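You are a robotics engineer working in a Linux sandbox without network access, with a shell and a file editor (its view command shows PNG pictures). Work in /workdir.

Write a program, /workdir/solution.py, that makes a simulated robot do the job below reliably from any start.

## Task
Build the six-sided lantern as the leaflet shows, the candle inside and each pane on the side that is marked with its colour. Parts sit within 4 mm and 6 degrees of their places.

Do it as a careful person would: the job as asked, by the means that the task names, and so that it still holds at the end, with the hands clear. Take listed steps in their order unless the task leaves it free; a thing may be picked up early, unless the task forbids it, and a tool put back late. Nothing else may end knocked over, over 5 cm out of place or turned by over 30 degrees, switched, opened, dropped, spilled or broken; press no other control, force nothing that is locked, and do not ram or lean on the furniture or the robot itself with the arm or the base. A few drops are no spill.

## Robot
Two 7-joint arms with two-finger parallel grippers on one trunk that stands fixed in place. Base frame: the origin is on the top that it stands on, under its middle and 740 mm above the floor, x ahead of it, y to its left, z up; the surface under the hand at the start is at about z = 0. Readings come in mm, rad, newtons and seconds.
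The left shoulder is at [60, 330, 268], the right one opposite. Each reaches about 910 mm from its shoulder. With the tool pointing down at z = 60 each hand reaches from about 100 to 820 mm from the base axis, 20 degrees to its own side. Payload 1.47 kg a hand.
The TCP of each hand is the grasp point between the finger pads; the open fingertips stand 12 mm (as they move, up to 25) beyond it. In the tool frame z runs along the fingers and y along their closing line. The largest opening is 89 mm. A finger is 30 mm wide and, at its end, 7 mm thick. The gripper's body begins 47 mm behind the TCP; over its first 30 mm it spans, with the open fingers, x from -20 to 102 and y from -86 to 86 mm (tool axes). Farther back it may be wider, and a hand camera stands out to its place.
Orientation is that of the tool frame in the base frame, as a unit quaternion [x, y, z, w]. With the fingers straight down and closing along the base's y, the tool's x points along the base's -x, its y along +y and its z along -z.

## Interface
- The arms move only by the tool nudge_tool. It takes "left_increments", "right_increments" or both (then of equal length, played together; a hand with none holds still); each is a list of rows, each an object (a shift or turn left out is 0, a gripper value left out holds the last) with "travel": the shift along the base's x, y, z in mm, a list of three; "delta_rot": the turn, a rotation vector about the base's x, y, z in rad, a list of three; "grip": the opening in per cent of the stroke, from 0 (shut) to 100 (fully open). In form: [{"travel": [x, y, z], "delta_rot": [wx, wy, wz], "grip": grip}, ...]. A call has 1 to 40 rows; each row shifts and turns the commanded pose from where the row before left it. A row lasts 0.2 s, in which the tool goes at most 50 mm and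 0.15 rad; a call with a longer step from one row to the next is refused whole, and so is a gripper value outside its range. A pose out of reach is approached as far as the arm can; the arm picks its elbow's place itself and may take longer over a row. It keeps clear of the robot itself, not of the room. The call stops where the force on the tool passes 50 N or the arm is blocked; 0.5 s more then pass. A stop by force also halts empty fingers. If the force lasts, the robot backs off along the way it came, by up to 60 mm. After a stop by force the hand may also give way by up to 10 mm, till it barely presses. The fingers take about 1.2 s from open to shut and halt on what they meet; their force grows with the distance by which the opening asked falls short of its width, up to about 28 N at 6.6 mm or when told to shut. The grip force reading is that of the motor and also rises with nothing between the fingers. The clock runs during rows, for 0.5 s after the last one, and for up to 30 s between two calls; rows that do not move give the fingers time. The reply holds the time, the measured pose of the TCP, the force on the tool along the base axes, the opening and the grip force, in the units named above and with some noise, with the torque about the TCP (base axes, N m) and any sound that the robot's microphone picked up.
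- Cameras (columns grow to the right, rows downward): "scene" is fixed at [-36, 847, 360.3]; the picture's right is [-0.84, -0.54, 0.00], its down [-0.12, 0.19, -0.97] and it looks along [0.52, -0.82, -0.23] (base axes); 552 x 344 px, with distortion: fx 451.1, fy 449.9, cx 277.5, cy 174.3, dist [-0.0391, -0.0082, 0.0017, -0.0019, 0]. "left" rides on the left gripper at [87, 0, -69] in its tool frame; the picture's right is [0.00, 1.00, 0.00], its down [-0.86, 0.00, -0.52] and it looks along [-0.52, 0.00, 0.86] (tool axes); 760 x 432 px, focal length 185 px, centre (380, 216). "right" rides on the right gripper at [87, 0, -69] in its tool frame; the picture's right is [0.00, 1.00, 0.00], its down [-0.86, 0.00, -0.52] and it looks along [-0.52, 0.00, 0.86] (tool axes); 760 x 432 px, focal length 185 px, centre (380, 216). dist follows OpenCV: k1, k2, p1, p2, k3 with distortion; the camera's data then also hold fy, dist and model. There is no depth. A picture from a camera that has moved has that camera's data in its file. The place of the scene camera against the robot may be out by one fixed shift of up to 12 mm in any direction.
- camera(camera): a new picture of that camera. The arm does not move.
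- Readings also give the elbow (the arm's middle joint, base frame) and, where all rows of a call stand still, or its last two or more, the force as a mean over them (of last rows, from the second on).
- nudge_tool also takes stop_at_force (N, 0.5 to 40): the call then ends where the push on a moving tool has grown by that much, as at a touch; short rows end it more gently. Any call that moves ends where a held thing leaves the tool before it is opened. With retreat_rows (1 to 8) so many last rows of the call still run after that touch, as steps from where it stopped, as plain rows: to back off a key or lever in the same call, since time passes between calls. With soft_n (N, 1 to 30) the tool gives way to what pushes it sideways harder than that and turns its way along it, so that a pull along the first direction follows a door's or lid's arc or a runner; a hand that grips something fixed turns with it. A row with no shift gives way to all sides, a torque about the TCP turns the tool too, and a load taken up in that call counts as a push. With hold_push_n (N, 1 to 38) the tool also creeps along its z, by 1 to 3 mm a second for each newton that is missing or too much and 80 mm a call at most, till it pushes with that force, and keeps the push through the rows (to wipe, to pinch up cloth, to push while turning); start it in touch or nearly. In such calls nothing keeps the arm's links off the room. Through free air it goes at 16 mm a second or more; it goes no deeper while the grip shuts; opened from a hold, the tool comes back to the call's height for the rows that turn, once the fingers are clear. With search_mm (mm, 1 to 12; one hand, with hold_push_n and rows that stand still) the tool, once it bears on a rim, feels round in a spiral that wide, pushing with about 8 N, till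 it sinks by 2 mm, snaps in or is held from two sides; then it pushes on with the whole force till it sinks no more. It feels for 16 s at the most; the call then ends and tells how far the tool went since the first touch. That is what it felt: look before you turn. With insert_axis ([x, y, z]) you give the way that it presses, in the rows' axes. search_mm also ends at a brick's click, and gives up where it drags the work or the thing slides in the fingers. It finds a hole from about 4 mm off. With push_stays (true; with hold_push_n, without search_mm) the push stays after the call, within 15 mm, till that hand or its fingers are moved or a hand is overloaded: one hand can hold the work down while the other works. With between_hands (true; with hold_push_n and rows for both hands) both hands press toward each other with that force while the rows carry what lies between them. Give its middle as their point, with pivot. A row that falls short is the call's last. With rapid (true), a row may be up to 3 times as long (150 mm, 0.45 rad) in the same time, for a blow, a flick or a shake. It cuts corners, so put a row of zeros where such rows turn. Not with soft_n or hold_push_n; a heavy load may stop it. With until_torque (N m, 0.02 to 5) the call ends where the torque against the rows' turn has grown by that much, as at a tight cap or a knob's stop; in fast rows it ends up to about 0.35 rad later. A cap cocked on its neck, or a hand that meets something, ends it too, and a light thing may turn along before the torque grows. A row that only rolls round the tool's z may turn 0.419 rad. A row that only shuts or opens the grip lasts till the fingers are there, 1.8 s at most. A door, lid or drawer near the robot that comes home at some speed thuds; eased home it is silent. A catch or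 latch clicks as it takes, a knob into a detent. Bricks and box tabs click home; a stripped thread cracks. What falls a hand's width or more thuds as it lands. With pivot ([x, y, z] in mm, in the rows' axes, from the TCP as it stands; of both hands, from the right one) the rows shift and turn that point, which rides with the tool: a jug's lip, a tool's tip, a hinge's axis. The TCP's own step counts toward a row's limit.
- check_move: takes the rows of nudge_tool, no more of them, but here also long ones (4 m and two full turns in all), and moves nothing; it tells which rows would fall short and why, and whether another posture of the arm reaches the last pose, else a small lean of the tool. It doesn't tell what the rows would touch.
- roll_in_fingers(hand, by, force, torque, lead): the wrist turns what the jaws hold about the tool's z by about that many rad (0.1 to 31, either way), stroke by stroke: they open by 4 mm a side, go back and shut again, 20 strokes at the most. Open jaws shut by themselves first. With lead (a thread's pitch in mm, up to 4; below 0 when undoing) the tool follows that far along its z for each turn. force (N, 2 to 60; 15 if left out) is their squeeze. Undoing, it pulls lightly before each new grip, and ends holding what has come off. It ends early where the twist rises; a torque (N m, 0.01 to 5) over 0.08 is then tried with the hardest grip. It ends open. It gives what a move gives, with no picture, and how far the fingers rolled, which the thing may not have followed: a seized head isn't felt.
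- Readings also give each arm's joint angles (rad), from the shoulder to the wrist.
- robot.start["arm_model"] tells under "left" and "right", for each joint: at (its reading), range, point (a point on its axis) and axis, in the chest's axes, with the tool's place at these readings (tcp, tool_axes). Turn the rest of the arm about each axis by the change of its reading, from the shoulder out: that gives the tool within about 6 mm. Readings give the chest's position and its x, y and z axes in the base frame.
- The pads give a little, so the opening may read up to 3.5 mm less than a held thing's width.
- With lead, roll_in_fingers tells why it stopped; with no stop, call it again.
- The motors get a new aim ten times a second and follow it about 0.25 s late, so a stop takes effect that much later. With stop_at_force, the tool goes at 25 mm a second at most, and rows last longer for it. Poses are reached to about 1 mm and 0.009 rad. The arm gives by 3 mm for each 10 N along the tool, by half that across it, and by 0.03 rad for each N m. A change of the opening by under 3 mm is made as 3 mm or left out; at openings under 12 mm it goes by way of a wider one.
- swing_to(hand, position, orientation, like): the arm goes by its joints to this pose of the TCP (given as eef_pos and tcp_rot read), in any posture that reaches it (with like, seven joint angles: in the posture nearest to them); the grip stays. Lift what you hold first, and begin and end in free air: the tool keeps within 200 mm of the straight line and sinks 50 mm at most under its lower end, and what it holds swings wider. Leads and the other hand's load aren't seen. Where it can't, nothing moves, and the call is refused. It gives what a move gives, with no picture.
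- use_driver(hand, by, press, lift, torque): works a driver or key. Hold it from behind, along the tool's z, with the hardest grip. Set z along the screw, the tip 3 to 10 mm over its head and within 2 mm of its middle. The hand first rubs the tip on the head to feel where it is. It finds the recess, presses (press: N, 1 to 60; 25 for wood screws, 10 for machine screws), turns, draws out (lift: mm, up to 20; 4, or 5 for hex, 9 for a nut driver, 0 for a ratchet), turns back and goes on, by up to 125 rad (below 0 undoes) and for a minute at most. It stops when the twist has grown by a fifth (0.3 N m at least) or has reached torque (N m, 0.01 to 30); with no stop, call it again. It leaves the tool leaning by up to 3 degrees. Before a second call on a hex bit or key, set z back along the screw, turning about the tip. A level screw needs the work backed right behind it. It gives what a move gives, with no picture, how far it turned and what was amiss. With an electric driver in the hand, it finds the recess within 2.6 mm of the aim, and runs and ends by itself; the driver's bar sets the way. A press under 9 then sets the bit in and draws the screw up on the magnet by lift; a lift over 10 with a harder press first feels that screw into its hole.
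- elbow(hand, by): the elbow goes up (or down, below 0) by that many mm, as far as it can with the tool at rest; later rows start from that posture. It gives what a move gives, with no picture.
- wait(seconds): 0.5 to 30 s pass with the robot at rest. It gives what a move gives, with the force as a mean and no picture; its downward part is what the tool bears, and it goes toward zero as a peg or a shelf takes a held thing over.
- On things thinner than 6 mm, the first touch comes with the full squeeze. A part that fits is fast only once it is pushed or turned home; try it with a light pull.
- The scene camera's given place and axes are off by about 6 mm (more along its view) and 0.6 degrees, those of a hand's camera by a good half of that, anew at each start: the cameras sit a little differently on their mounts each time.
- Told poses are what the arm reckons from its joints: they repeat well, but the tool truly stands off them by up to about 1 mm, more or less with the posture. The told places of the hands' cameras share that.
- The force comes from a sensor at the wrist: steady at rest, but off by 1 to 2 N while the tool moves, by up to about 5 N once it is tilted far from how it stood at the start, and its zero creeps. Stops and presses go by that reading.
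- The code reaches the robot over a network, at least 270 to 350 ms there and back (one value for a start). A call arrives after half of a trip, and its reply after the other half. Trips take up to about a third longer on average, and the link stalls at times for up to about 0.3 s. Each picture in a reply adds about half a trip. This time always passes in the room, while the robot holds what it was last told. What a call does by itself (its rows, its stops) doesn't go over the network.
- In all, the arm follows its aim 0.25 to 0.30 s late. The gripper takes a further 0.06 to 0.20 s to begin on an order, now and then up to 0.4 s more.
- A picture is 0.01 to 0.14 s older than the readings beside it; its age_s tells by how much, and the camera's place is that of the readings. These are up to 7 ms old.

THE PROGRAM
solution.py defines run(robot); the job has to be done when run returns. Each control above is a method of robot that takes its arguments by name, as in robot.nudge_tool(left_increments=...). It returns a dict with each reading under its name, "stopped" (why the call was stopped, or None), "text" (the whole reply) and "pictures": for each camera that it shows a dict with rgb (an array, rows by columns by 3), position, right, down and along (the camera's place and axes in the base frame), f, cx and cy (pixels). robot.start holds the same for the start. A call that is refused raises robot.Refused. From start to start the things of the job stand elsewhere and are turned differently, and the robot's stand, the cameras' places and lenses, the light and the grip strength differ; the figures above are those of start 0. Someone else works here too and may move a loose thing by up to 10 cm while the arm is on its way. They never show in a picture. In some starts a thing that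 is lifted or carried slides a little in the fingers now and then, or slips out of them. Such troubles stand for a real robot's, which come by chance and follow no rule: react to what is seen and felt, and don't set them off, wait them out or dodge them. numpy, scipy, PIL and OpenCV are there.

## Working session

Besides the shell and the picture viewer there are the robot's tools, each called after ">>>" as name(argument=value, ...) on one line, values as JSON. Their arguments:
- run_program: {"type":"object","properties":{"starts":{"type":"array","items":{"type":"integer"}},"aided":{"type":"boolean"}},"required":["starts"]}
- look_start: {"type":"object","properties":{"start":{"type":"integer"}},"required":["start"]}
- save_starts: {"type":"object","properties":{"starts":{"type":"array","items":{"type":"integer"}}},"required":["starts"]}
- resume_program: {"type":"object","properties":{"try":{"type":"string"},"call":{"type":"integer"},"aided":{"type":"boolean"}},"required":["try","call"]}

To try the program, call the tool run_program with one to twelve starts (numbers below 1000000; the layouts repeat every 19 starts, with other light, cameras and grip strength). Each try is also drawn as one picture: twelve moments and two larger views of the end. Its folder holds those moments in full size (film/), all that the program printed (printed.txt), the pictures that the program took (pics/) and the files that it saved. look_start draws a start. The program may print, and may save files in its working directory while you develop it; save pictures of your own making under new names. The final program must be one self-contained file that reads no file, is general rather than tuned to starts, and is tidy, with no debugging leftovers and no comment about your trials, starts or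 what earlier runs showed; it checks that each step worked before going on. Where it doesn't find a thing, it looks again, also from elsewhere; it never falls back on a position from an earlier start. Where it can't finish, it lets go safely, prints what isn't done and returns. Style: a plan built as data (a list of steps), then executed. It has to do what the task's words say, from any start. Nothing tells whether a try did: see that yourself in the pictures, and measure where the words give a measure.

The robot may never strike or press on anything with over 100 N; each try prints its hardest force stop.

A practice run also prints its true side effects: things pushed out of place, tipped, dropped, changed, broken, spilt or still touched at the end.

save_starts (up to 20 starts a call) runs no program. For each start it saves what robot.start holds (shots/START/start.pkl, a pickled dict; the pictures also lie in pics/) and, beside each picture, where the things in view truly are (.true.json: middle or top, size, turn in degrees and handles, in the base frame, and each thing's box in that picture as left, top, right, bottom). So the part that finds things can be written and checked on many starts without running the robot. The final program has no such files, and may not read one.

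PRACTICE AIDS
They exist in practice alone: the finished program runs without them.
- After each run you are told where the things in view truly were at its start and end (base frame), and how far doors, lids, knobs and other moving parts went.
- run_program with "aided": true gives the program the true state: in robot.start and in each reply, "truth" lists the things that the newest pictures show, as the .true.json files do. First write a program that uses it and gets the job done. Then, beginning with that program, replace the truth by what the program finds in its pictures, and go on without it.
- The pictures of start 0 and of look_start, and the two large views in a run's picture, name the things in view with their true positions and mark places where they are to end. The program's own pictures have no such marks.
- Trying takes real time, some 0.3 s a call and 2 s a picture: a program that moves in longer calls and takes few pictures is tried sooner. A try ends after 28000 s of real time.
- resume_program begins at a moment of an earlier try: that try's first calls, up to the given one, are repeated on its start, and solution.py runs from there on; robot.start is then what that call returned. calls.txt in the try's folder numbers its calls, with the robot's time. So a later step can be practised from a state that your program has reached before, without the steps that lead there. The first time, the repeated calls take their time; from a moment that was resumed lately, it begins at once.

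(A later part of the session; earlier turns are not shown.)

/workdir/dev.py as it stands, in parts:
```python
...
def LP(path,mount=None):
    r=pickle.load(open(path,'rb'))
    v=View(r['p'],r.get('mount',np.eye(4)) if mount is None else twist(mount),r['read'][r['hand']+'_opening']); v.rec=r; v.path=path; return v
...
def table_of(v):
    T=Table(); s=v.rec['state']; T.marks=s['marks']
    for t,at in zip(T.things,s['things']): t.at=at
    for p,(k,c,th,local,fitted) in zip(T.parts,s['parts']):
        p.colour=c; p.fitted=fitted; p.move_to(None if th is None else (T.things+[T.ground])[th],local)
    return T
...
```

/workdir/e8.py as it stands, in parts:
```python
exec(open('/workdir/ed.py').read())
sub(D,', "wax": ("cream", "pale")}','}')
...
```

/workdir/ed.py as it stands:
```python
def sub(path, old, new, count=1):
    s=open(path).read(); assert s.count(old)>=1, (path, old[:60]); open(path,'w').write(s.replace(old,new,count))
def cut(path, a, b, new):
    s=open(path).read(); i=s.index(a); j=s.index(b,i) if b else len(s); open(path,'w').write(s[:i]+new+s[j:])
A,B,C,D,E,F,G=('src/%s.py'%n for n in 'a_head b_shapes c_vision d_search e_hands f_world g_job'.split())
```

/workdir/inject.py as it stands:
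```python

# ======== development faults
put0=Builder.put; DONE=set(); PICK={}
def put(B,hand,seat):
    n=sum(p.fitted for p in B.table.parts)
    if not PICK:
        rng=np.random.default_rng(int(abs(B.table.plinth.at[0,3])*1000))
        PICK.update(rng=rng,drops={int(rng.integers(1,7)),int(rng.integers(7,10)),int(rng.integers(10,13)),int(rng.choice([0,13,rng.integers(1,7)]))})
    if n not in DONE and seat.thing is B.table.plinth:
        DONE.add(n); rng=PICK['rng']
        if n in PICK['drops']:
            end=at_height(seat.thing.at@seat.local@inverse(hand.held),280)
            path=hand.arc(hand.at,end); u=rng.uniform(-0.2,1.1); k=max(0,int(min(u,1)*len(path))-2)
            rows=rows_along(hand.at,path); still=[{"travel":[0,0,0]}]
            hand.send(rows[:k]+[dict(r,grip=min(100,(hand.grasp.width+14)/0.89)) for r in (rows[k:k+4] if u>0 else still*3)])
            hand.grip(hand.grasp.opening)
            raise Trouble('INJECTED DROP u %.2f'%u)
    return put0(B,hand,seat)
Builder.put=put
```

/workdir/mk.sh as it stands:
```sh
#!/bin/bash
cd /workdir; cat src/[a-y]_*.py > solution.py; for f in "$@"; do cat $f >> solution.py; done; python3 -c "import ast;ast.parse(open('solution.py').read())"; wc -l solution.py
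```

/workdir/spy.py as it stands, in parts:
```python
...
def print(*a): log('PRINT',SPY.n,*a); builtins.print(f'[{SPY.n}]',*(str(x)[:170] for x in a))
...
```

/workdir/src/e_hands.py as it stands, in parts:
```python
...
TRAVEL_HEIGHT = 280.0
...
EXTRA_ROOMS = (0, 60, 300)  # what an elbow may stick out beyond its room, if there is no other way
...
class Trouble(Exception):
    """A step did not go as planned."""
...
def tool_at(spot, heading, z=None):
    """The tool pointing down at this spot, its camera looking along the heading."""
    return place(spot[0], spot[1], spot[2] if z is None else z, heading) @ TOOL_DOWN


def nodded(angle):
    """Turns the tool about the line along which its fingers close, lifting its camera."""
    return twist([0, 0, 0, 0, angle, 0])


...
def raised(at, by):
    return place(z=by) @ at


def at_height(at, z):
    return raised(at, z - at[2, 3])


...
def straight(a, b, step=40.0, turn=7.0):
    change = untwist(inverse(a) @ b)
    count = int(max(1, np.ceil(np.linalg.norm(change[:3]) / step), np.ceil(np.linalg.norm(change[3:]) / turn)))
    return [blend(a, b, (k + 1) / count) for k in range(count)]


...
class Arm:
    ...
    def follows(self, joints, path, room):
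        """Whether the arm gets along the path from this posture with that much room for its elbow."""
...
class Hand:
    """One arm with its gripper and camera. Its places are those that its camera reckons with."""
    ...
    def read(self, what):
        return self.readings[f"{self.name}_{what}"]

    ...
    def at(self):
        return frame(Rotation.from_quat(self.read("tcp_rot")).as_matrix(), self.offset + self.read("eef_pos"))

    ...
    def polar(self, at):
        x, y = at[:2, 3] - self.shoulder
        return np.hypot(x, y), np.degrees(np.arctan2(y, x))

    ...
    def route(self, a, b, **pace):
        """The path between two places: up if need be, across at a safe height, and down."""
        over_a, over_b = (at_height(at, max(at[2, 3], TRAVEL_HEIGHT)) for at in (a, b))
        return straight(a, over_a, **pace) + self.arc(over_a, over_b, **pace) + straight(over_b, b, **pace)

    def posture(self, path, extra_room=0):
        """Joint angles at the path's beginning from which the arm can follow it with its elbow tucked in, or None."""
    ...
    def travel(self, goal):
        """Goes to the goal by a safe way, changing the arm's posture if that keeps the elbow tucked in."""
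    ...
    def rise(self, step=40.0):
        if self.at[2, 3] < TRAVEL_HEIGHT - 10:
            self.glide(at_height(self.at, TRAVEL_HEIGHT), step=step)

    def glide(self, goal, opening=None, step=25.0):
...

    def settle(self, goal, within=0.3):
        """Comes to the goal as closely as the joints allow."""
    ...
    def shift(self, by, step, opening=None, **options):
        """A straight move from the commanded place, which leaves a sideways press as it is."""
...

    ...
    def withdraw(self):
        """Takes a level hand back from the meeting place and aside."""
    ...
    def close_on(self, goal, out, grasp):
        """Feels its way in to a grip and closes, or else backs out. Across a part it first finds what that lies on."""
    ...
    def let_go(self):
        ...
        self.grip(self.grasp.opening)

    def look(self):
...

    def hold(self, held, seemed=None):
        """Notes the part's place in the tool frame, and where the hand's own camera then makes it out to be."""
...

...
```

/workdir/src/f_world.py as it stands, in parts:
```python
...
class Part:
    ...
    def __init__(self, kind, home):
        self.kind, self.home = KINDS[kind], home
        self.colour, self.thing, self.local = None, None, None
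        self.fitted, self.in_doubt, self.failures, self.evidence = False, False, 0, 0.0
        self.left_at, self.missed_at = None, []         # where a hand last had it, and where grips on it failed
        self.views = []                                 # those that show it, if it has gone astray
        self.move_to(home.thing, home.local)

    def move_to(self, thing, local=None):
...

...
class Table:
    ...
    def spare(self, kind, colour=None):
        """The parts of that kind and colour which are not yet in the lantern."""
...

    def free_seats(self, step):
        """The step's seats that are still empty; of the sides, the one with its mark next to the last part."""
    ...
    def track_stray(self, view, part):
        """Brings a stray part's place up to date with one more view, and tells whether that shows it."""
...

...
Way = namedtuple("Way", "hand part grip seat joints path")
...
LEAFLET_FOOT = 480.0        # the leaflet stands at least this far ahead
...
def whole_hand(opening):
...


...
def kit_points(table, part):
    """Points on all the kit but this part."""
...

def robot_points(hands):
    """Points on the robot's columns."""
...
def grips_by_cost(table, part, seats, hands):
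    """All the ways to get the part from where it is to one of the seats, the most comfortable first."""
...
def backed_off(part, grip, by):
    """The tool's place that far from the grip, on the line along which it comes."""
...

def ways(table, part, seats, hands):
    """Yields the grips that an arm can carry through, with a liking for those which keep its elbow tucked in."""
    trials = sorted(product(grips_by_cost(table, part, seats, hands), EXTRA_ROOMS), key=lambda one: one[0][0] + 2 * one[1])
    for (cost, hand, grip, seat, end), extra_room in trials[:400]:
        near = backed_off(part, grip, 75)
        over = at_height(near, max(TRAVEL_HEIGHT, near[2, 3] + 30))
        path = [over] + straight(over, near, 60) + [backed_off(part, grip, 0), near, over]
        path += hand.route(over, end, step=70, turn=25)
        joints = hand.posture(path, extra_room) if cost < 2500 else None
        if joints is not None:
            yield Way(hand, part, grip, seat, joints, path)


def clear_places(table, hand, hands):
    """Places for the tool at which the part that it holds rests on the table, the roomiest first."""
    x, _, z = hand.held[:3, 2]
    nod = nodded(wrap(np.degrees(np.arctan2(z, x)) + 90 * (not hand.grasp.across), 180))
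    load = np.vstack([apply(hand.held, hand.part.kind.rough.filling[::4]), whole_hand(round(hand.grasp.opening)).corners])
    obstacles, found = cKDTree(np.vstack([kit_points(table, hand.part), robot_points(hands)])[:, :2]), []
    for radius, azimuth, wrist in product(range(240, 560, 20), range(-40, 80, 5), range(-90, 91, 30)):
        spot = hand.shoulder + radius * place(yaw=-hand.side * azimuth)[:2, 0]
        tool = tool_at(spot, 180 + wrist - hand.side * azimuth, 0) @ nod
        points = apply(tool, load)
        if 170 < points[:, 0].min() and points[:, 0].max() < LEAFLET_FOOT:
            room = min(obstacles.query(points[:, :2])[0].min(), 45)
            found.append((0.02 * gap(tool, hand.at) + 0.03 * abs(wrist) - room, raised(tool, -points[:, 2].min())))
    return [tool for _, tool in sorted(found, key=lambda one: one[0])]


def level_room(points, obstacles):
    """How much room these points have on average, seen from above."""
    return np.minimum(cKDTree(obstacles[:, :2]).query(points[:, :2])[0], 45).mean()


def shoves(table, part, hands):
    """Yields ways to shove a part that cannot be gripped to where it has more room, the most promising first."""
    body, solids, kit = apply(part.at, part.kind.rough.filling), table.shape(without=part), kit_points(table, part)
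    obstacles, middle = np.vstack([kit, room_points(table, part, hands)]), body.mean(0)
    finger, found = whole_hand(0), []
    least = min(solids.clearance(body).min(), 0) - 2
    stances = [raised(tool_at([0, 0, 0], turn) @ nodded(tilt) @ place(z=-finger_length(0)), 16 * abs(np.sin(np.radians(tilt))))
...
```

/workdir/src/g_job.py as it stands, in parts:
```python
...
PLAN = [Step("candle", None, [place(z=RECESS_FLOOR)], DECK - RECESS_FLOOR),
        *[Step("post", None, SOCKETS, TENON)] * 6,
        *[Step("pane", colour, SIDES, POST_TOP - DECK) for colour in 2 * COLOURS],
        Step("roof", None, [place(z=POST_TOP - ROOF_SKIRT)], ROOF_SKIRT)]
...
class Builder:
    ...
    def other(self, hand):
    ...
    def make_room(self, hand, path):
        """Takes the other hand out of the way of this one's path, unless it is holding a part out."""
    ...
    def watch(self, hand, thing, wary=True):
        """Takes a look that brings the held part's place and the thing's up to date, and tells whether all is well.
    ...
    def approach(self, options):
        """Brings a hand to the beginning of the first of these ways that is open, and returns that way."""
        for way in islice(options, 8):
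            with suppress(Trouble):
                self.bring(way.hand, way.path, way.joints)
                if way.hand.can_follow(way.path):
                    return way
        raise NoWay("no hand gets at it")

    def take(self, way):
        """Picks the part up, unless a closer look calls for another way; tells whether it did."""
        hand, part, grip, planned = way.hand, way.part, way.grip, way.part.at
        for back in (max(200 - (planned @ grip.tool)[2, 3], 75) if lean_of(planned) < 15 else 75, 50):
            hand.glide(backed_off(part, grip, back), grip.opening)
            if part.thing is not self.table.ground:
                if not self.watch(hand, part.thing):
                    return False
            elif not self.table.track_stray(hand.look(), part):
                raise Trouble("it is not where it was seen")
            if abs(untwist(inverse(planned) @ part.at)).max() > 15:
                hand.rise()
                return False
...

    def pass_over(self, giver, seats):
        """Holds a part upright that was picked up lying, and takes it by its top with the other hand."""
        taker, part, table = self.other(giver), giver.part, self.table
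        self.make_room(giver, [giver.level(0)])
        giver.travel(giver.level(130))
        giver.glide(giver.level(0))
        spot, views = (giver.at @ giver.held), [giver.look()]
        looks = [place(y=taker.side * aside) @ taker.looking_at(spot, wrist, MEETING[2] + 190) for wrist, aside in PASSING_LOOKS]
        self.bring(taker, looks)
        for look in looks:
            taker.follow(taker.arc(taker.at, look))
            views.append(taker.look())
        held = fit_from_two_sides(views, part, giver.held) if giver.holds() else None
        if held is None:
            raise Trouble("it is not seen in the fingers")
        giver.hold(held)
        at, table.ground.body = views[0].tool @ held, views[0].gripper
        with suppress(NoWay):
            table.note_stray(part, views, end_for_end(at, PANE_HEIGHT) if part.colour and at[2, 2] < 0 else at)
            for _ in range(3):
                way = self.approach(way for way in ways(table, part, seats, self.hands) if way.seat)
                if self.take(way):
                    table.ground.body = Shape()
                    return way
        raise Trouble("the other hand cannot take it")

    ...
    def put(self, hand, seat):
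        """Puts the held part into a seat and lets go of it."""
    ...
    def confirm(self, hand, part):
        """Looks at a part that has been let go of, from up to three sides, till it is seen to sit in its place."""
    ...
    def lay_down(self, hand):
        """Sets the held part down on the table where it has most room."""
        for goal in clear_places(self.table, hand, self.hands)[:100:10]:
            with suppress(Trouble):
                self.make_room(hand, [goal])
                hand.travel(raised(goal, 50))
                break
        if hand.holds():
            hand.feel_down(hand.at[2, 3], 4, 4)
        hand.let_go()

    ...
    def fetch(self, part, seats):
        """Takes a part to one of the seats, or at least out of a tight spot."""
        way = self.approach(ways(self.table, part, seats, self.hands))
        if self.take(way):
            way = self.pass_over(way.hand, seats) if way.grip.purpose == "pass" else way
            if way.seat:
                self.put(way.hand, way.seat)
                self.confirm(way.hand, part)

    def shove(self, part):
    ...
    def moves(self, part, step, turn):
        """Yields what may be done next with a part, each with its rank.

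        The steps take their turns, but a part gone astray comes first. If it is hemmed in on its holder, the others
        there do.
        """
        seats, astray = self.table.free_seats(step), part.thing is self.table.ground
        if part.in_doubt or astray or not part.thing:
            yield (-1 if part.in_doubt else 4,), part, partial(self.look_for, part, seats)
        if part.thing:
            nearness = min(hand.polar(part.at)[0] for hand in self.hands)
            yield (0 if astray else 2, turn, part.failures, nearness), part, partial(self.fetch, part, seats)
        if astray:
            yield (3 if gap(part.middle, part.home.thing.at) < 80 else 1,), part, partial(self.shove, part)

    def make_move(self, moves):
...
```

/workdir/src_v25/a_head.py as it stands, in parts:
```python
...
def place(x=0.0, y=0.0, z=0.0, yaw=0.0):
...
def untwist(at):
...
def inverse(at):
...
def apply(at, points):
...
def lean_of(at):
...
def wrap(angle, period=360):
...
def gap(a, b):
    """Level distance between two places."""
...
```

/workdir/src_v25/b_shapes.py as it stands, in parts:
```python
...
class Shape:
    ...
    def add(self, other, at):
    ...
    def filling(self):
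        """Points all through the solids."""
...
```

```bash
cd /workdir && cp -r src src_v26 && cat > e_.py <<'EOF'
exec(open('/workdir/ed.py').read())
cut(F,'def ways(table','def level_room','''def ways(table, part, seats, hands):
    """Yields the grips that an arm can carry through, with a liking for those which keep its elbow tucked in."""
    options, given = grips_by_cost(table, part, seats, hands), set()
    trials = sorted((option[0] + 5 * room, k, room) for k, option in enumerate(options) for room in EXTRA_ROOMS)
    for _, k, extra_room in trials[:500]:
        cost, hand, grip, seat, end = options[k]
        near = backed_off(part, grip, 75)
        over = at_height(near, max(TRAVEL_HEIGHT, near[2, 3] + 30))
        path = [over] + straight(over, near, 60) + [backed_off(part, grip, 0), near, over]
        onward = hand.route(over, end, step=70, turn=25)
        joints = hand.posture(path + onward, extra_room) if cost < 2500 and k not in given else None
        if joints is not None:
            given.add(k)
            yield Way(hand, part, grip, seat, joints, path if any(one.part for one in hands) else path + onward)


def clear_places(table, hand, hands):
    """Yields places for the tool at which the part that it holds rests on the table, the roomiest first.

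    A lying part should not point at the shoulder, or the wrist could not turn far enough to stand it up.
    """
    x, _, z = hand.held[:3, 2]
    nod = nodded(wrap(np.degrees(np.arctan2(z, x)) + 90 * (not hand.grasp.across), 180))
    load = np.vstack([apply(hand.held, hand.part.kind.rough.filling[::4]), whole_hand(round(hand.grasp.opening)).corners])
    obstacles, found = cKDTree(np.vstack([kit_points(table, hand.part), robot_points(hands)])[:, :2]), []
    for radius, azimuth, wrist in product(range(260, 560, 20), range(-40, 80, 5), range(-120, 121, 30)):
        outward = place(yaw=-hand.side * azimuth)[:2, 0]
        tool = tool_at(hand.shoulder + radius * outward, 180 + wrist - hand.side * azimuth, 0) @ nod
        points = apply(tool, load)
        if 170 < points[:, 0].min() and points[:, 0].max() < LEAFLET_FOOT:
            room = min(obstacles.query(points[:, :2])[0].min(), 45)
            cost = 0.02 * gap(tool, hand.at) + 0.03 * abs(wrist) + 20 * ((tool @ hand.held)[:2, 2] @ outward < -0.2)
            cost += 15 * any(gap(tool, at) < 60 for at in hand.part.laid_at)
            found.append((cost - room, raised(tool, -points[:, 2].min())))
    for _, tool in sorted(found, key=lambda one: one[0]):
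        if hand.posture(straight(at_height(tool, TRAVEL_HEIGHT), tool, 70)) is not None:
            yield tool


''')
sub(F,'''        self.left_at, self.missed_at = None, []         # where a hand last had it, and where grips on it failed
''','''        self.left_at, self.missed_at = None, []         # where a hand last had it, and where grips on it failed
        self.laid_at = []                               # where it has been set down on the table
''')
sub(G,'''        for goal in clear_places(self.table, hand, self.hands)[:100:10]:
            with suppress(Trouble):
                self.make_room(hand, [goal])
                hand.travel(raised(goal, 50))
                break
''','''        for goal in islice(clear_places(self.table, hand, self.hands), 0, 100, 10):
            with suppress(Trouble):
                self.make_room(hand, [goal])
                hand.travel(raised(goal, 50))
                hand.part.laid_at.append(goal)
                break
''')
sub(G,'islice(options, 8)','islice(options, 20)')
sub(G,'''        hand, part, grip, planned = way.hand, way.part, way.grip, way.part.at
        for back in''','''        hand, part, grip, planned = way.hand, way.part, way.grip, way.part.at
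        part.tried_at.append(planned @ grip.tool)
        for back in''') if False else None
sub(G,'''        way = self.approach(ways(self.table, part, seats, self.hands))
        if self.take(way):
            way = self.pass_over(way.hand, seats) if way.grip.purpose == "pass" else way
            if way.seat:
                self.put(way.hand, way.seat)
                self.confirm(way.hand, part)
''','''        way = self.approach(ways(self.table, part, seats, self.hands))
        if self.take(way):
            way = self.pass_over(way.hand, seats) if way.grip.purpose == "pass" else way
            if way.seat:
                self.put(way.hand, way.seat)
                self.confirm(way.hand, part)
''')
cut(G,'    def take(self, way):','    def pass_over','''    def close_in(self, way):
        """Goes to the part and closes on it, unless a closer look calls for another way; tells whether it did."""
        hand, part, grip, planned = way.hand, way.part, way.grip, way.part.at
        for back in (max(200 - (planned @ grip.tool)[2, 3], 75) if lean_of(planned) < 15 else 75, 50):
            hand.glide(backed_off(part, grip, back), grip.opening)
            if part.thing is not self.table.ground:
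                if not self.watch(hand, part.thing):
                    return False
            elif not self.table.track_stray(hand.look(), part):
                raise Trouble("it is not where it was seen")
            if abs(untwist(inverse(planned) @ part.at)).max() > 15:
                hand.rise()
                return False
        hand.settle(backed_off(part, grip, 45), within=1.0)
        if not hand.close_on(backed_off(part, grip, 0), part.at[:3, :3] @ grip.out, grip):
            raise Trouble("the fingers did not get hold of it")
        return True

    def take(self, way):
        """Picks the part up, out of the other hand if that has it; tells whether it did."""
        hand, part, grip = way.hand, way.part, way.grip
        try:
            if not self.close_in(way):
                return False
        except Trouble:
            part.missed_at.append(backed_off(part, grip, 0))
            raise
        miss, out = (inverse(hand.at) @ backed_off(part, grip, 0))[:3, 3], part.at[:3, :3] @ grip.out
        hand.part, part.in_doubt = part, True
        hand.hold(place(miss[0], 0, miss[2]) @ inverse(grip.tool))
        part.move_to(None)
        if self.other(hand).part:
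            self.other(hand).let_go()
            self.other(hand).withdraw()
        stopped = hand.shift(25 * out, 5)
        if stopped:
            raise Trouble(stopped)
        hand.rise(step=15)
        return True

''')
sub(G,'''            yield (3 if gap(part.middle, part.home.thing.at) < 80 else 1,), part, partial(self.shove, part)
''','''            hemmed_in, often_missed = gap(part.middle, part.home.thing.at) < 80, len(part.missed_at) % 3 == 2
            yield (3 if hemmed_in else -0.5 if often_missed else 1,), part, partial(self.shove, part)
''')
sub(G,'''        The steps take their turns, but a part gone astray comes first. If it is hemmed in on its holder, the others
        there do.
''','''        The steps take their turns, but a part gone astray comes first. If it is hemmed in on its holder, the others
        there do. It is shoved if there is no grip for it, or if grips keep failing.
''')
EOF
python3 e_.py && ./mk.sh && cat > t46.py <<'EOF'
# normal plans for all layouts from the true places
exec(open('dev.py').read())
import time
for s in map(int,sys.argv[1:]):
    class R: start=pickle.load(open(f'shots/{s}/start.pkl','rb'))
    rd=dict(R.start); H=Hand(R,'left',rd),Hand(R,'right',rd)
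    ds=[d for d in sorted(glob.glob('runs/0[12]*_start*')) if int(d.split('start')[-1])%19==s]
    T=None
    for d in ds[::-1]:
        for f in sorted(glob.glob(d+'/p*.pkl'))[12:16]:
            r=pickle.load(open(f,'rb'))
            if 'state' in r and r['state']['marks'] and len(r['state']['things'])==5 and len(r['state']['parts'][0])==5:
                T=table_of(LP(f)); break
        if T: break
    if not T: print(s,'no state'); continue
    out=[]; t0=time.time()
    for step in PLAN:
        seats=T.free_seats(step); w=None
        for part in sorted([p for p in T.spare(step.kind,step.colour) if p.thing],key=lambda p:min(h.polar(p.at)[0] for h in H)):
            w=next(ways(T,part,seats,H),None)
            if w: break
        if not w: out.append('NONE:'+step.kind); continue
        ex=[r for r in EXTRA_ROOMS if w.hand.arm.follows(w.joints,w.path,w.hand.elbow_room+r)][0]
        out.append(f'{w.hand.name[0]}{w.grip.cost}'+(f'+E{ex}' if ex else ''))
        part.move_to(w.seat.thing,w.seat.local); part.fitted=True
    print(s,' '.join(out),'%.0fs'%(time.time()-t0),flush=True)
EOF
(python3 t46.py 0 1 2 3 4 5 6 7 8 9 > o1.txt 2>&1 &  python3 t46.py 10 11 12 13 14 15 16 17 18 > o2.txt 2>&1; wait); cat o1.txt o2.txt
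```

```text
1910 solution.py
0 l40 l35 l35 l25 l10 l60 l100 r0 r0 r0 r0 r0 r0 l0 3s
1 l0 l25 l25 l25 l10 l10 l0 r0 r0 r0 r0 r0 r0 l0 2s
2 l0 l25 l25 l0 l10 l60 l25 r0 l0 r0 l0 l0 l0 l0 3s
3 r0 l60 l10 l85 l10 l0 l25 r0 r0 r0 r0 r0 r0 l0 3s
4 l0 l0 l0 l0 l10 l10 l0 r25 r0 r0 r0 r0 r0 l0 2s
5 l60 l25 l25 l25 l35 l0 l10 r0 l0 r0 r0 r0 l0 l0 3s
6 l110+E60 l0 l0 l10 l0 l10 l0 r25 r0 r0 r0 r0 r0 l0 3s
7 l0 l0 l50 l0 l10 l10 l0 r0 r0 r0 r0 r0 r0 l0 2s
8 l25 l60 l35 l10 l0 l10 l0 r0 r0 r0 r0 r0 r0 l0 2s
9 r0 l60 l25 l10 l25 l10 l0 r0 r0 r0 r0 r0 r0 l0 2s
10 r0 l60 l60 l25 l10 l0 l60 r0 r0 r0 r0 r0 r0 l0 2s
11 l0 l0 l0 l10 l0 l10 l0 r0 r0 r0 r0 r0 r0 l0 2s
12 l0 l25 l0 l10 l0 l60 l0 r0 r0 r0 r0 r0 r0 l0 2s
13 r0 l170 l60 l110 l60 l120 l40 r0 r0 r0 r0 r0 r0 l0 4s
14 no state
15 no state
16 no state
17 no state
18 no state
```

```bash
cd /workdir && ./mk.sh spy.py && du -sh runs && df -h /workdir | tail -1
```

```text
1991 solution.py
10G	runs
/dev/vda        252G   12G   70G  15% /
```

>>> run_program(starts=[44,51,33,34,35,36,37,38], aided=true)

```text
start 44: the program ran to its end; ended at 887 s after 455 calls; force stops 0; side effects: none; picture: runs/034_start44/film.png
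truly, at the start (base frame, mm): lantern plinth middle [409.0, -72.0, 11.0], turned 174.0 degrees; lantern post middle [284.0, 264.0, 70.0], turned -82.0 degrees; lantern post middle [293.0, 210.0, 70.0], turned -82.0 degrees; lantern post middle [301.0, 155.0, 70.0], turned -82.0 degrees; lantern post middle [344.0, 273.0, 70.0], turned -82.0 degrees; lantern post middle [352.0, 219.0, 70.0], turned -82.0 degrees; lantern post middle [360.0, 164.0, 70.0], turned -82.0 degrees; orange pane middle [265.0, -212.0, 62.0], turned -113.0 degrees; green pane middle [316.0, -233.0, 62.0], turned -113.0 degrees; blue pane middle [232.0, -289.0, 62.0], turned -113.0 degrees; orange pane middle [333.0, -332.0, 62.0], turned -113.0 degrees; green pane middle [363.0, -254.0, 62.0], turned -113.0 degrees; blue pane middle [283.0, -311.0, 62.0], turned -113.0 degrees; flameless votive middle [118.0, 237.0, 34.0], turned 164.0 degrees; lantern roof middle [567.0, 306.0, 51.0], turned -74.0 degrees; leaflet middle [644.0, -83.0, 133.0], turned -81.0 degrees
truly, at the end (base frame, mm): lantern plinth middle [409.0, -72.0, 11.0], turned 174.0 degrees; lantern post middle [373.0, -120.0, 70.0], turned -126.0 degrees; lantern post middle [349.0, -65.0, 70.0], turned 174.0 degrees; lantern post middle [433.0, -127.0, 70.0], turned -66.0 degrees; lantern post middle [385.0, -16.0, 70.0], turned 114.0 degrees; lantern post middle [468.0, -78.0, 70.0], turned -7.0 degrees; orange pane middle [361.0, -93.0, 76.0], turned -66.0 degrees; green pane middle [404.0, -123.0, 76.0], turned 174.0 degrees; blue pane middle [451.0, -102.0, 76.0], turned -127.0 degrees; blue pane middle [366.0, -40.0, 76.0], turned -126.0 degrees; lantern roof middle [409.0, -72.0, 173.0], turned -126.0 degrees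; pane holder middle [297.0, -271.0, 12.0], turned -113.0 degrees; post holder middle [322.0, 214.0, 11.0], turned -81.0 degrees; leaflet middle [644.0, -83.0, 133.0], turned -81.0 degrees
[310] TWO SIDES pane s0.39 [  2.3  -0.4 -17.6  -0.1  -0.8   0.4] [421. -55. 256.] err [ 1.   0.7 -1.7] lean 0.7/0 yaw 1/-180
[319] TWO SIDES pane s0.39 [-0.2  0.1 -6.9  0.1  0.2 -0.1] [420. -55. 249.] err [ 0.4  0.1 -1.6] lean 0.2/0 yaw 0/180
[454] The lantern is built.
time 886.9 cpu 24

start 51: the program ran to its end; ended at 862 s after 472 calls; force stops 0; side effects: none; picture: runs/034_start51/film.png
truly, at the start (base frame, mm): lantern plinth middle [367.0, 56.0, 11.0], turned 112.0 degrees; lantern post middle [108.0, 210.0, 70.0], turned -77.0 degrees; lantern post middle [121.0, 157.0, 70.0], turned -77.0 degrees; lantern post middle [133.0, 103.0, 70.0], turned -77.0 degrees; lantern post middle [166.0, 224.0, 70.0], turned -77.0 degrees; lantern post middle [179.0, 171.0, 70.0], turned -77.0 degrees; lantern post middle [192.0, 117.0, 70.0], turned -77.0 degrees; orange pane middle [317.0, -120.0, 62.0], turned -100.0 degrees; green pane middle [371.0, -130.0, 62.0], turned -100.0 degrees; blue pane middle [302.0, -203.0, 62.0], turned -100.0 degrees; orange pane middle [410.0, -223.0, 62.0], turned -100.0 degrees; green pane middle [422.0, -139.0, 62.0], turned -100.0 degrees; blue pane middle [356.0, -213.0, 62.0], turned -100.0 degrees; flameless votive middle [215.0, -73.0, 34.0], turned 22.0 degrees; lantern roof middle [448.0, 380.0, 51.0], turned -110.0 degrees; pane holder middle [362.0, -171.0, 12.0], turned -100.0 degrees
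truly, at the end (base frame, mm): lantern plinth middle [367.0, 57.0, 11.0], turned 112.0 degrees; lantern post middle [389.0, 1.0, 70.0], turned -68.0 degrees; lantern post middle [426.0, 48.0, 70.0], turned -8.0 degrees; lantern post middle [329.0, 9.0, 70.0], turned -128.0 degrees; lantern post middle [307.0, 65.0, 70.0], turned 172.0 degrees; lantern post middle [345.0, 113.0, 70.0], turned 112.0 degrees; orange pane middle [407.0, 25.0, 76.0], turned -129.0 degrees; orange pane middle [326.0, 89.0, 76.0], turned -129.0 degrees; green pane middle [318.0, 37.0, 76.0], turned -68.0 degrees; blue pane middle [359.0, 6.0, 76.0], turned 172.0 degrees; lantern roof middle [367.0, 56.0, 173.0], turned 172.0 degrees; pane holder middle [361.0, -171.0, 12.0], turned -101.0 degrees; leaflet middle [589.0, -16.0, 133.0], turned -87.0 degrees
[77] REPOSTURE left travel<offer<put<fetch
[140] REPOSTURE left travel<offer<put<fetch
[438] LOST roof 0.13 144 watch<close_in<take<fetch
[470] The lantern is built.
time 861.9 cpu 22

start 33: the program ran to its end; ended at 891 s after 473 calls; force stops 0; side effects: none; picture: runs/034_start33/film.png
truly, at the start (base frame, mm): lantern plinth middle [260.0, -1.0, 11.0], turned 85.0 degrees; lantern post middle [280.0, 283.0, 70.0], turned -112.0 degrees; lantern post middle [259.0, 232.0, 70.0], turned -112.0 degrees; lantern post middle [239.0, 181.0, 70.0], turned -112.0 degrees; lantern post middle [336.0, 260.0, 70.0], turned -112.0 degrees; lantern post middle [315.0, 209.0, 70.0], turned -112.0 degrees; lantern post middle [294.0, 158.0, 70.0], turned -112.0 degrees; orange pane middle [279.0, -224.0, 62.0], turned -68.0 degrees; green pane middle [331.0, -203.0, 62.0], turned -68.0 degrees; blue pane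 middle [310.0, -302.0, 62.0], turned -68.0 degrees; orange pane middle [413.0, -261.0, 62.0], turned -68.0 degrees; green pane middle [378.0, -184.0, 62.0], turned -68.0 degrees; blue pane middle [362.0, -281.0, 62.0], turned -68.0 degrees; flameless votive middle [427.0, -94.0, 34.0], turned 175.0 degrees; lantern roof middle [532.0, 325.0, 51.0], turned 134.0 degrees; pane holder middle [344.0, -243.0, 12.0], turned -68.0 degrees
truly, at the end (base frame, mm): lantern plinth middle [260.0, -1.0, 11.0], turned 85.0 degrees; lantern post middle [210.0, 34.0, 70.0], turned 146.0 degrees; lantern post middle [205.0, -27.0, 70.0], turned -155.0 degrees; lantern post middle [255.0, -60.0, 70.0], turned -95.0 degrees; lantern post middle [309.0, -34.0, 70.0], turned -35.0 degrees; lantern post middle [264.0, 59.0, 70.0], turned 85.0 degrees; lantern post middle [314.0, 26.0, 70.0], turned 26.0 degrees; orange pane middle [282.0, -47.0, 76.0], turned -155.0 degrees; green pane middle [311.0, -4.0, 76.0], turned -94.0 degrees; blue pane middle [289.0, 43.0, 76.0], turned 146.0 degrees; orange pane middle [237.0, 47.0, 76.0], turned 26.0 degrees; green pane middle [208.0, 3.0, 76.0], turned -94.0 degrees; lantern roof middle [260.0, -1.0, 173.0], turned 85.0 degrees; pane holder middle [344.0, -243.0, 12.0], turned -68.0 degrees; post holder middle [287.0, 220.0, 11.0], turned -112.0 degrees; leaflet middle [582.0, -48.0, 133.0], turned -88.0 degrees
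[439] stopped follow<glide<rise<take<fetch stopped in row 3 (left hand): the held thing left the tool; the comman [532.2, 324.9, 152.7]
[439] roof: the left arm did not get there (stopped in row 3 (left hand): the held thing left the tool; the commanded pose is now the measured one)
[447] FOUND ('roof', '[535. 324.  51.] err [ 0.1 -0.2  0. ] lean 0.0/0 yaw 15/135') 
[473] The lantern is built.
time 891.0 cpu 21

start 34: the program ran to its end; ended at 952 s after 491 calls; force stops 0; side effects: none; picture: runs/034_start34/film.png
truly, at the start (base frame, mm): lantern plinth middle [200.0, -16.0, 11.0], turned -12.0 degrees; lantern post middle [306.0, 285.0, 70.0], turned -122.0 degrees; lantern post middle [277.0, 239.0, 70.0], turned -122.0 degrees; lantern post middle [248.0, 192.0, 70.0], turned -122.0 degrees; lantern post middle [357.0, 254.0, 70.0], turned -122.0 degrees; lantern post middle [328.0, 207.0, 70.0], turned -122.0 degrees; lantern post middle [299.0, 160.0, 70.0], turned -122.0 degrees; orange pane middle [223.0, -163.0, 62.0], turned -120.0 degrees; green pane middle [271.0, -190.0, 62.0], turned -120.0 degrees; blue pane middle [181.0, -236.0, 62.0], turned -120.0 degrees; orange pane middle [277.0, -291.0, 62.0], turned -120.0 degrees; green pane middle [315.0, -216.0, 62.0], turned -120.0 degrees; blue pane middle [229.0, -263.0, 62.0], turned -120.0 degrees; flameless votive middle [389.0, 9.0, 34.0], turned 44.0 degrees; lantern roof middle [520.0, 326.0, 51.0], turned 45.0 degrees; post holder middle [302.0, 223.0, 11.0], turned -122.0 degrees
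truly, at the end (base frame, mm): lantern plinth middle [200.0, -16.0, 11.0], turned -12.0 degrees; lantern post middle [160.0, -61.0, 70.0], turned -132.0 degrees; lantern post middle [182.0, 41.0, 70.0], turned 109.0 degrees; lantern post middle [141.0, -4.0, 70.0], turned 168.0 degrees; lantern post middle [259.0, -28.0, 70.0], turned -10.0 degrees; lantern post middle [240.0, 29.0, 70.0], turned 48.0 degrees; lantern post middle [219.0, -73.0, 70.0], turned -72.0 degrees; orange pane middle [250.0, 1.0, 76.0], turned -72.0 degrees; green pane middle [189.0, -67.0, 76.0], turned 168.0 degrees; blue pane middle [239.0, -50.0, 76.0], turned -131.0 degrees; green pane middle [211.0, 35.0, 76.0], turned 169.0 degrees; blue pane middle [161.0, 18.0, 76.0], turned -132.0 degrees; lantern roof middle [201.0, -17.0, 173.0], turned -12.0 degrees; post holder middle [302.0, 223.0, 11.0], turned -122.0 degrees; pane holder middle [248.0, -226.0, 12.0], turned -120.0 degrees; leaflet middle [657.0, -35.0, 133.0], turned -88.0 degrees
[257] TWO SIDES pane s0.37 [-1.3 -0.   0.7 -0.  -0.2 -0.6] [419. -55. 274.] err [-0.4 -0.5  0.4] lean 0.3/0 yaw -1/180
[266] TWO SIDES pane s0.40 [-0.3 -0.   0.1 -0.1  0.  -0. ] [417. -54. 275.] err [-0.7 -1.1  0.6] lean 0.4/0 yaw -1/-180
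[421] TWO SIDES pane s0.48 [-1.  -0.4 -5.8  0.2 -0.5  0.8] [419. -55. 268.] err [-0.4 -1.8  0.3] lean 0.8/1 yaw 1/-180
[449] stopped follow<glide<rise<take<fetch stopped in row 5 (left hand): the held thing left the tool; the comman [521.7, 326.0, 185.1]
[449] roof: the left arm did not get there (stopped in row 5 (left hand): the held thing left the tool; the commanded pose is now the measured one)
[457] FOUND ('roof', '[519. 342.  51.] err [ 0.6  0.  -0. ] lean 0.0/0 yaw -14/46') 
[491] The lantern is built.
time 951.9 cpu 25

start 35: the program ran to its end; ended at 882 s after 452 calls; force stops 0; side effects: none; picture: runs/034_start35/film.png
truly, at the start (base frame, mm): lantern plinth middle [290.0, 22.0, 11.0], turned 19.0 degrees; lantern post middle [271.0, 306.0, 70.0], turned -105.0 degrees; lantern post middle [257.0, 253.0, 70.0], turned -105.0 degrees; lantern post middle [243.0, 200.0, 70.0], turned -105.0 degrees; lantern post middle [329.0, 291.0, 70.0], turned -105.0 degrees; lantern post middle [315.0, 237.0, 70.0], turned -105.0 degrees; lantern post middle [301.0, 184.0, 70.0], turned -105.0 degrees; orange pane middle [188.0, -142.0, 62.0], turned -114.0 degrees; green pane middle [238.0, -164.0, 62.0], turned -114.0 degrees; blue pane middle [154.0, -218.0, 62.0], turned -114.0 degrees; orange pane middle [254.0, -264.0, 62.0], turned -114.0 degrees; green pane middle [285.0, -186.0, 62.0], turned -114.0 degrees; blue pane middle [204.0, -241.0, 62.0], turned -114.0 degrees; flameless votive middle [459.0, 84.0, 34.0], turned 147.0 degrees; lantern roof middle [506.0, 301.0, 51.0], turned 92.0 degrees; leaflet middle [629.0, -50.0, 133.0], turned -90.0 degrees
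truly, at the end (base frame, mm): lantern plinth middle [290.0, 22.0, 11.0], turned 19.0 degrees; lantern post middle [245.0, 61.0, 70.0], turned 140.0 degrees; lantern post middle [234.0, 2.0, 70.0], turned -161.0 degrees; lantern post middle [279.0, -37.0, 70.0], turned -101.0 degrees; lantern post middle [336.0, -18.0, 70.0], turned -41.0 degrees; lantern post middle [302.0, 81.0, 70.0], turned 79.0 degrees; lantern post middle [347.0, 41.0, 70.0], turned 18.0 degrees; orange pane middle [324.0, 62.0, 76.0], turned -41.0 degrees; green pane middle [308.0, -27.0, 76.0], turned -161.0 degrees; blue pane middle [342.0, 11.0, 76.0], turned -100.0 degrees; green pane middle [274.0, 71.0, 76.0], turned -161.0 degrees; blue pane middle [239.0, 31.0, 76.0], turned -101.0 degrees; lantern roof middle [291.0, 21.0, 173.0], turned 20.0 degrees; post holder middle [286.0, 245.0, 11.0], turned -105.0 degrees; pane holder middle [219.0, -202.0, 12.0], turned -114.0 degrees; leaflet middle [629.0, -50.0, 133.0], turned -90.0 degrees
[36] LOST candle 0.08 76 watch<close_in<take<fetch
[452] The lantern is built.
time 881.7 cpu 20

start 36: the program ran to its end; ended at 1179 s after 584 calls; force stops 0; side effects: none; picture: runs/034_start36/film.png
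truly, at the start (base frame, mm): lantern plinth middle [366.0, 42.0, 11.0], turned -26.0 degrees; lantern post middle [257.0, 358.0, 70.0], turned -103.0 degrees; lantern post middle [245.0, 304.0, 70.0], turned -103.0 degrees; lantern post middle [232.0, 251.0, 70.0], turned -103.0 degrees; lantern post middle [316.0, 344.0, 70.0], turned -103.0 degrees; lantern post middle [303.0, 290.0, 70.0], turned -103.0 degrees; lantern post middle [291.0, 237.0, 70.0], turned -103.0 degrees; orange pane middle [354.0, -127.0, 62.0], turned -93.0 degrees; green pane middle [408.0, -129.0, 62.0], turned -93.0 degrees; blue pane middle [350.0, -211.0, 62.0], turned -93.0 degrees; orange pane middle [460.0, -216.0, 62.0], turned -93.0 degrees; green pane middle [460.0, -132.0, 62.0], turned -93.0 degrees; blue pane middle [405.0, -213.0, 62.0], turned -93.0 degrees; flameless votive middle [221.0, 164.0, 34.0], turned -90.0 degrees; lantern roof middle [493.0, 341.0, 51.0], turned -30.0 degrees; pane holder middle [405.0, -171.0, 12.0], turned -93.0 degrees
truly, at the end (base frame, mm): lantern plinth middle [366.0, 42.0, 11.0], turned -26.0 degrees; lantern post middle [370.0, -18.0, 70.0], turned -87.0 degrees; lantern post middle [316.0, 8.0, 70.0], turned -146.0 degrees; lantern post middle [313.0, 68.0, 70.0], turned 155.0 degrees; lantern post middle [416.0, 75.0, 70.0], turned 34.0 degrees; lantern post middle [363.0, 102.0, 70.0], turned 94.0 degrees; lantern post middle [420.0, 15.0, 70.0], turned -27.0 degrees; orange pane middle [418.0, 46.0, 76.0], turned -86.0 degrees; blue pane middle [338.0, 86.0, 76.0], turned -146.0 degrees; orange pane middle [314.0, 38.0, 76.0], turned -87.0 degrees; green pane middle [344.0, -4.0, 76.0], turned 154.0 degrees; blue pane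 middle [396.0, -1.0, 76.0], turned -147.0 degrees; lantern roof middle [366.0, 42.0, 173.0], turned -86.0 degrees; pane holder middle [402.0, -171.0, 12.0], turned -93.0 degrees; post holder middle [274.0, 297.0, 11.0], turned -103.0 degrees; leaflet middle [626.0, -17.0, 133.0], turned -88.0 degrees
[218] stopped follow<travel<offer<put<fetch stopped in row 14 (left hand): the held thing left the tool; the comma [382.0, 258.8, 279.6]
[218] SOUND ['heard: thud']
[218] post: the left arm did not get there (stopped in row 14 (left hand): the held thing left the tool; the commanded pose is now the measured one)
[233] FOUND ('table', '[398. 383.   9.] err [-0.4 -0.1 -0.3] lean 90.0/90 yaw 14/15') 
[235] WAY move left cost 611 lean 0
[263] FOUND ('table', '[360. 490.   9.] err [-1.1 -0.  -0.2] lean 90.0/90 yaw 25/25') 
[266] WAY pass left cost 300 lean 0
[286] TWO SIDES post s0.44 [0.2 0.5 1.8 0.5 0.1 0. ] [421. -57. 258.] err [-0.7 -1.7  1.6] lean 0.7/1 yaw -47/-85
[288] WAY seat right cost 0 lean 1
[292] WAY seat right cost 60 lean 1
[296] WAY seat right cost 0 lean 1
[349] TWO SIDES pane s0.38 [-0.8 -0.4 -8.5  0.1 -1.   0.6] [418. -55. 266.] err [-1.  -2.   0.6] lean 1.0/1 yaw 1/-180
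[358] JAM pane 9.4
[360] JAM pane 9.1
[465] TWO SIDES pane s0.42 [-0.5 -0.4 -5.2  0.2 -1.1  0.7] [419. -55. 268.] err [-0.3 -1.8  0.4] lean 1.3/1 yaw 1/180
[584] The lantern is built.
time 1179.0 cpu 66

start 37: the program ran to its end; ended at 1127 s after 559 calls; force stops 0; side effects: none; picture: runs/034_start37/film.png
truly, at the start (base frame, mm): lantern plinth middle [177.0, -45.0, 11.0], turned -100.0 degrees; lantern post middle [197.0, 261.0, 70.0], turned -93.0 degrees; lantern post middle [194.0, 207.0, 70.0], turned -93.0 degrees; lantern post middle [191.0, 152.0, 70.0], turned -93.0 degrees; lantern post middle [257.0, 258.0, 70.0], turned -93.0 degrees; lantern post middle [254.0, 203.0, 70.0], turned -93.0 degrees; lantern post middle [251.0, 148.0, 70.0], turned -93.0 degrees; orange pane middle [419.0, -149.0, 62.0], turned -122.0 degrees; green pane middle [466.0, -179.0, 62.0], turned -122.0 degrees; blue pane middle [374.0, -220.0, 62.0], turned -122.0 degrees; orange pane middle [467.0, -279.0, 62.0], turned -122.0 degrees; green pane middle [509.0, -206.0, 62.0], turned -122.0 degrees; blue pane middle [421.0, -250.0, 62.0], turned -122.0 degrees; flameless votive middle [348.0, 46.0, 34.0], turned 75.0 degrees; lantern roof middle [582.0, 303.0, 51.0], turned 7.0 degrees; pane holder middle [442.0, -213.0, 12.0], turned -122.0 degrees
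truly, at the end (base frame, mm): lantern plinth middle [177.0, -45.0, 11.0], turned -100.0 degrees; lantern post middle [120.0, -66.0, 70.0], turned -160.0 degrees; lantern post middle [167.0, -105.0, 70.0], turned -100.0 degrees; lantern post middle [223.0, -84.0, 70.0], turned -40.0 degrees; lantern post middle [234.0, -25.0, 70.0], turned 19.0 degrees; orange pane middle [194.0, -95.0, 76.0], turned 20.0 degrees; green pane middle [228.0, -55.0, 76.0], turned -100.0 degrees; lantern roof middle [178.0, -46.0, 173.0], turned -40.0 degrees; pane holder middle [442.0, -213.0, 12.0], turned -122.0 degrees; post holder middle [224.0, 205.0, 11.0], turned -93.0 degrees; leaflet middle [662.0, -41.0, 133.0], turned -90.0 degrees
[306] stopped follow<glide<rise<take<fetch stopped in row 6 (right hand): the held thing left the tool; the comma [418.9, -147.5, 200.1]
[306] orange pane: the right arm did not get there (stopped in row 6 (right hand): the held thing left the tool; the commanded pose is now the measured one)
[322] FOUND ('table', '[ 447. -102.   45.] err [-0.4  0.7 -0.3] lean 66.8/115 yaw 57/58') 
[324] WAY pass right cost 333 lean 23
[345] TWO SIDES pane s0.47 [ -3.6  -0.3 110.  179.9   0.1   1.6] [420.  54. 289.] err [-0.6  0.6 -1.6] lean 0.9/1 yaw -90/-90
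[347] WAY seat left cost 0 lean 1
[363] stopped follow<travel<offer<put<fetch stopped in row 9 (left hand): the held thing left the tool; the comman [266.2, -67.9, 299.8]
[363] SOUND ['heard: thud']
[363] orange pane: the left arm did not get there (stopped in row 9 (left hand): the held thing left the tool; the commanded pose is now the measured one)
[379] FOUND ('table', '[379. -55.   6.] err [-0.8  0.5  4.4] lean 90.0/90 yaw -107/-107') 
[381] WAY pass right cost 300 lean 10
[401] TWO SIDES pane s0.31 [-0.4 -0.2 -1.1  0.2  0.  -0. ] [420.  62. 259.] err [-0.4  0.9 -0.4] lean 0.3/180 yaw 180/-180
[403] WAY seat left cost 0 lean 0
[559] The lantern is built.
time 1127.2 cpu 59

start 38: the program ran to its end; ended at 1002 s after 520 calls; force stops 0; side effects: none; picture: runs/034_start38/film.png
truly, at the start (base frame, mm): lantern plinth middle [448.0, 64.0, 11.0], turned -6.0 degrees; lantern post middle [193.0, 278.0, 70.0], turned -59.0 degrees; lantern post middle [222.0, 231.0, 70.0], turned -59.0 degrees; lantern post middle [250.0, 184.0, 70.0], turned -59.0 degrees; lantern post middle [245.0, 309.0, 70.0], turned -59.0 degrees; lantern post middle [273.0, 262.0, 70.0], turned -59.0 degrees; lantern post middle [302.0, 215.0, 70.0], turned -59.0 degrees; orange pane middle [415.0, -73.0, 62.0], turned -103.0 degrees; green pane middle [469.0, -86.0, 62.0], turned -103.0 degrees; blue pane middle [396.0, -155.0, 62.0], turned -103.0 degrees; orange pane middle [503.0, -181.0, 62.0], turned -103.0 degrees; green pane middle [518.0, -98.0, 62.0], turned -103.0 degrees; blue pane middle [449.0, -168.0, 62.0], turned -103.0 degrees; flameless votive middle [222.0, 70.0, 34.0], turned -107.0 degrees; lantern roof middle [539.0, 352.0, 51.0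], turned 161.0 degrees; pane holder middle [457.0, -127.0, 12.0], turned -103.0 degrees
truly, at the end (base frame, mm): lantern plinth middle [448.0, 64.0, 11.0], turned -6.0 degrees; lantern post middle [413.0, 16.0, 70.0], turned -126.0 degrees; lantern post middle [483.0, 113.0, 70.0], turned 54.0 degrees; lantern post middle [473.0, 10.0, 70.0], turned -65.0 degrees; lantern post middle [388.0, 70.0, 70.0], turned 174.0 degrees; lantern post middle [423.0, 119.0, 70.0], turned 114.0 degrees; lantern post middle [508.0, 59.0, 70.0], turned -6.0 degrees; orange pane middle [401.0, 43.0, 76.0], turned -65.0 degrees; green pane middle [443.0, 13.0, 76.0], turned 175.0 degrees; blue pane middle [490.0, 34.0, 76.0], turned -126.0 degrees; green pane middle [454.0, 116.0, 76.0], turned 174.0 degrees; blue pane middle [406.0, 94.0, 76.0], turned -126.0 degrees; lantern roof middle [448.0, 64.0, 173.0], turned 114.0 degrees; post holder middle [247.0, 247.0, 11.0], turned -59.0 degrees; pane holder middle [457.0, -127.0, 12.0], turned -103.0 degrees
[152] REPOSTURE left travel<confirm<fetch
[396] TWO SIDES pane s0.35 [ 3.3 -0.7 -4.9 -0.1 -0.8  1.8] [422. -55. 269.] err [ 1.5 -0.5  1.6] lean 0.7/0 yaw 1/180
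[405] JAM pane 110.6
[413] JAM pane 110.4
[421] TWO SIDES pane s0.42 [-0.  -0.   0.1 -0.  -0.1 -0. ] [422. -55. 268.] err [ 1.1 -0.4  1.8] lean 0.1/1 yaw 2/180
[430] TWO SIDES pane s0.41 [ 0.6  0.1 -4.1  0.  -0.2 -0.1] [422. -56. 265.] err [1.2 0.2 0.7] lean 0.4/1 yaw 1/180
[439] TWO SIDES pane s0.45 [-0.  -0.1  0.4 -0.   0.   0.2] [422. -55. 265.] err [ 1.4 -0.3  1.1] lean 0.4/1 yaw 2/-180
[520] The lantern is built.
time 1001.6 cpu 28
```

```bash
cd /workdir && cp -r src src_v27 && ./mk.sh inject.py spy.py
```

```text
2010 solution.py
```

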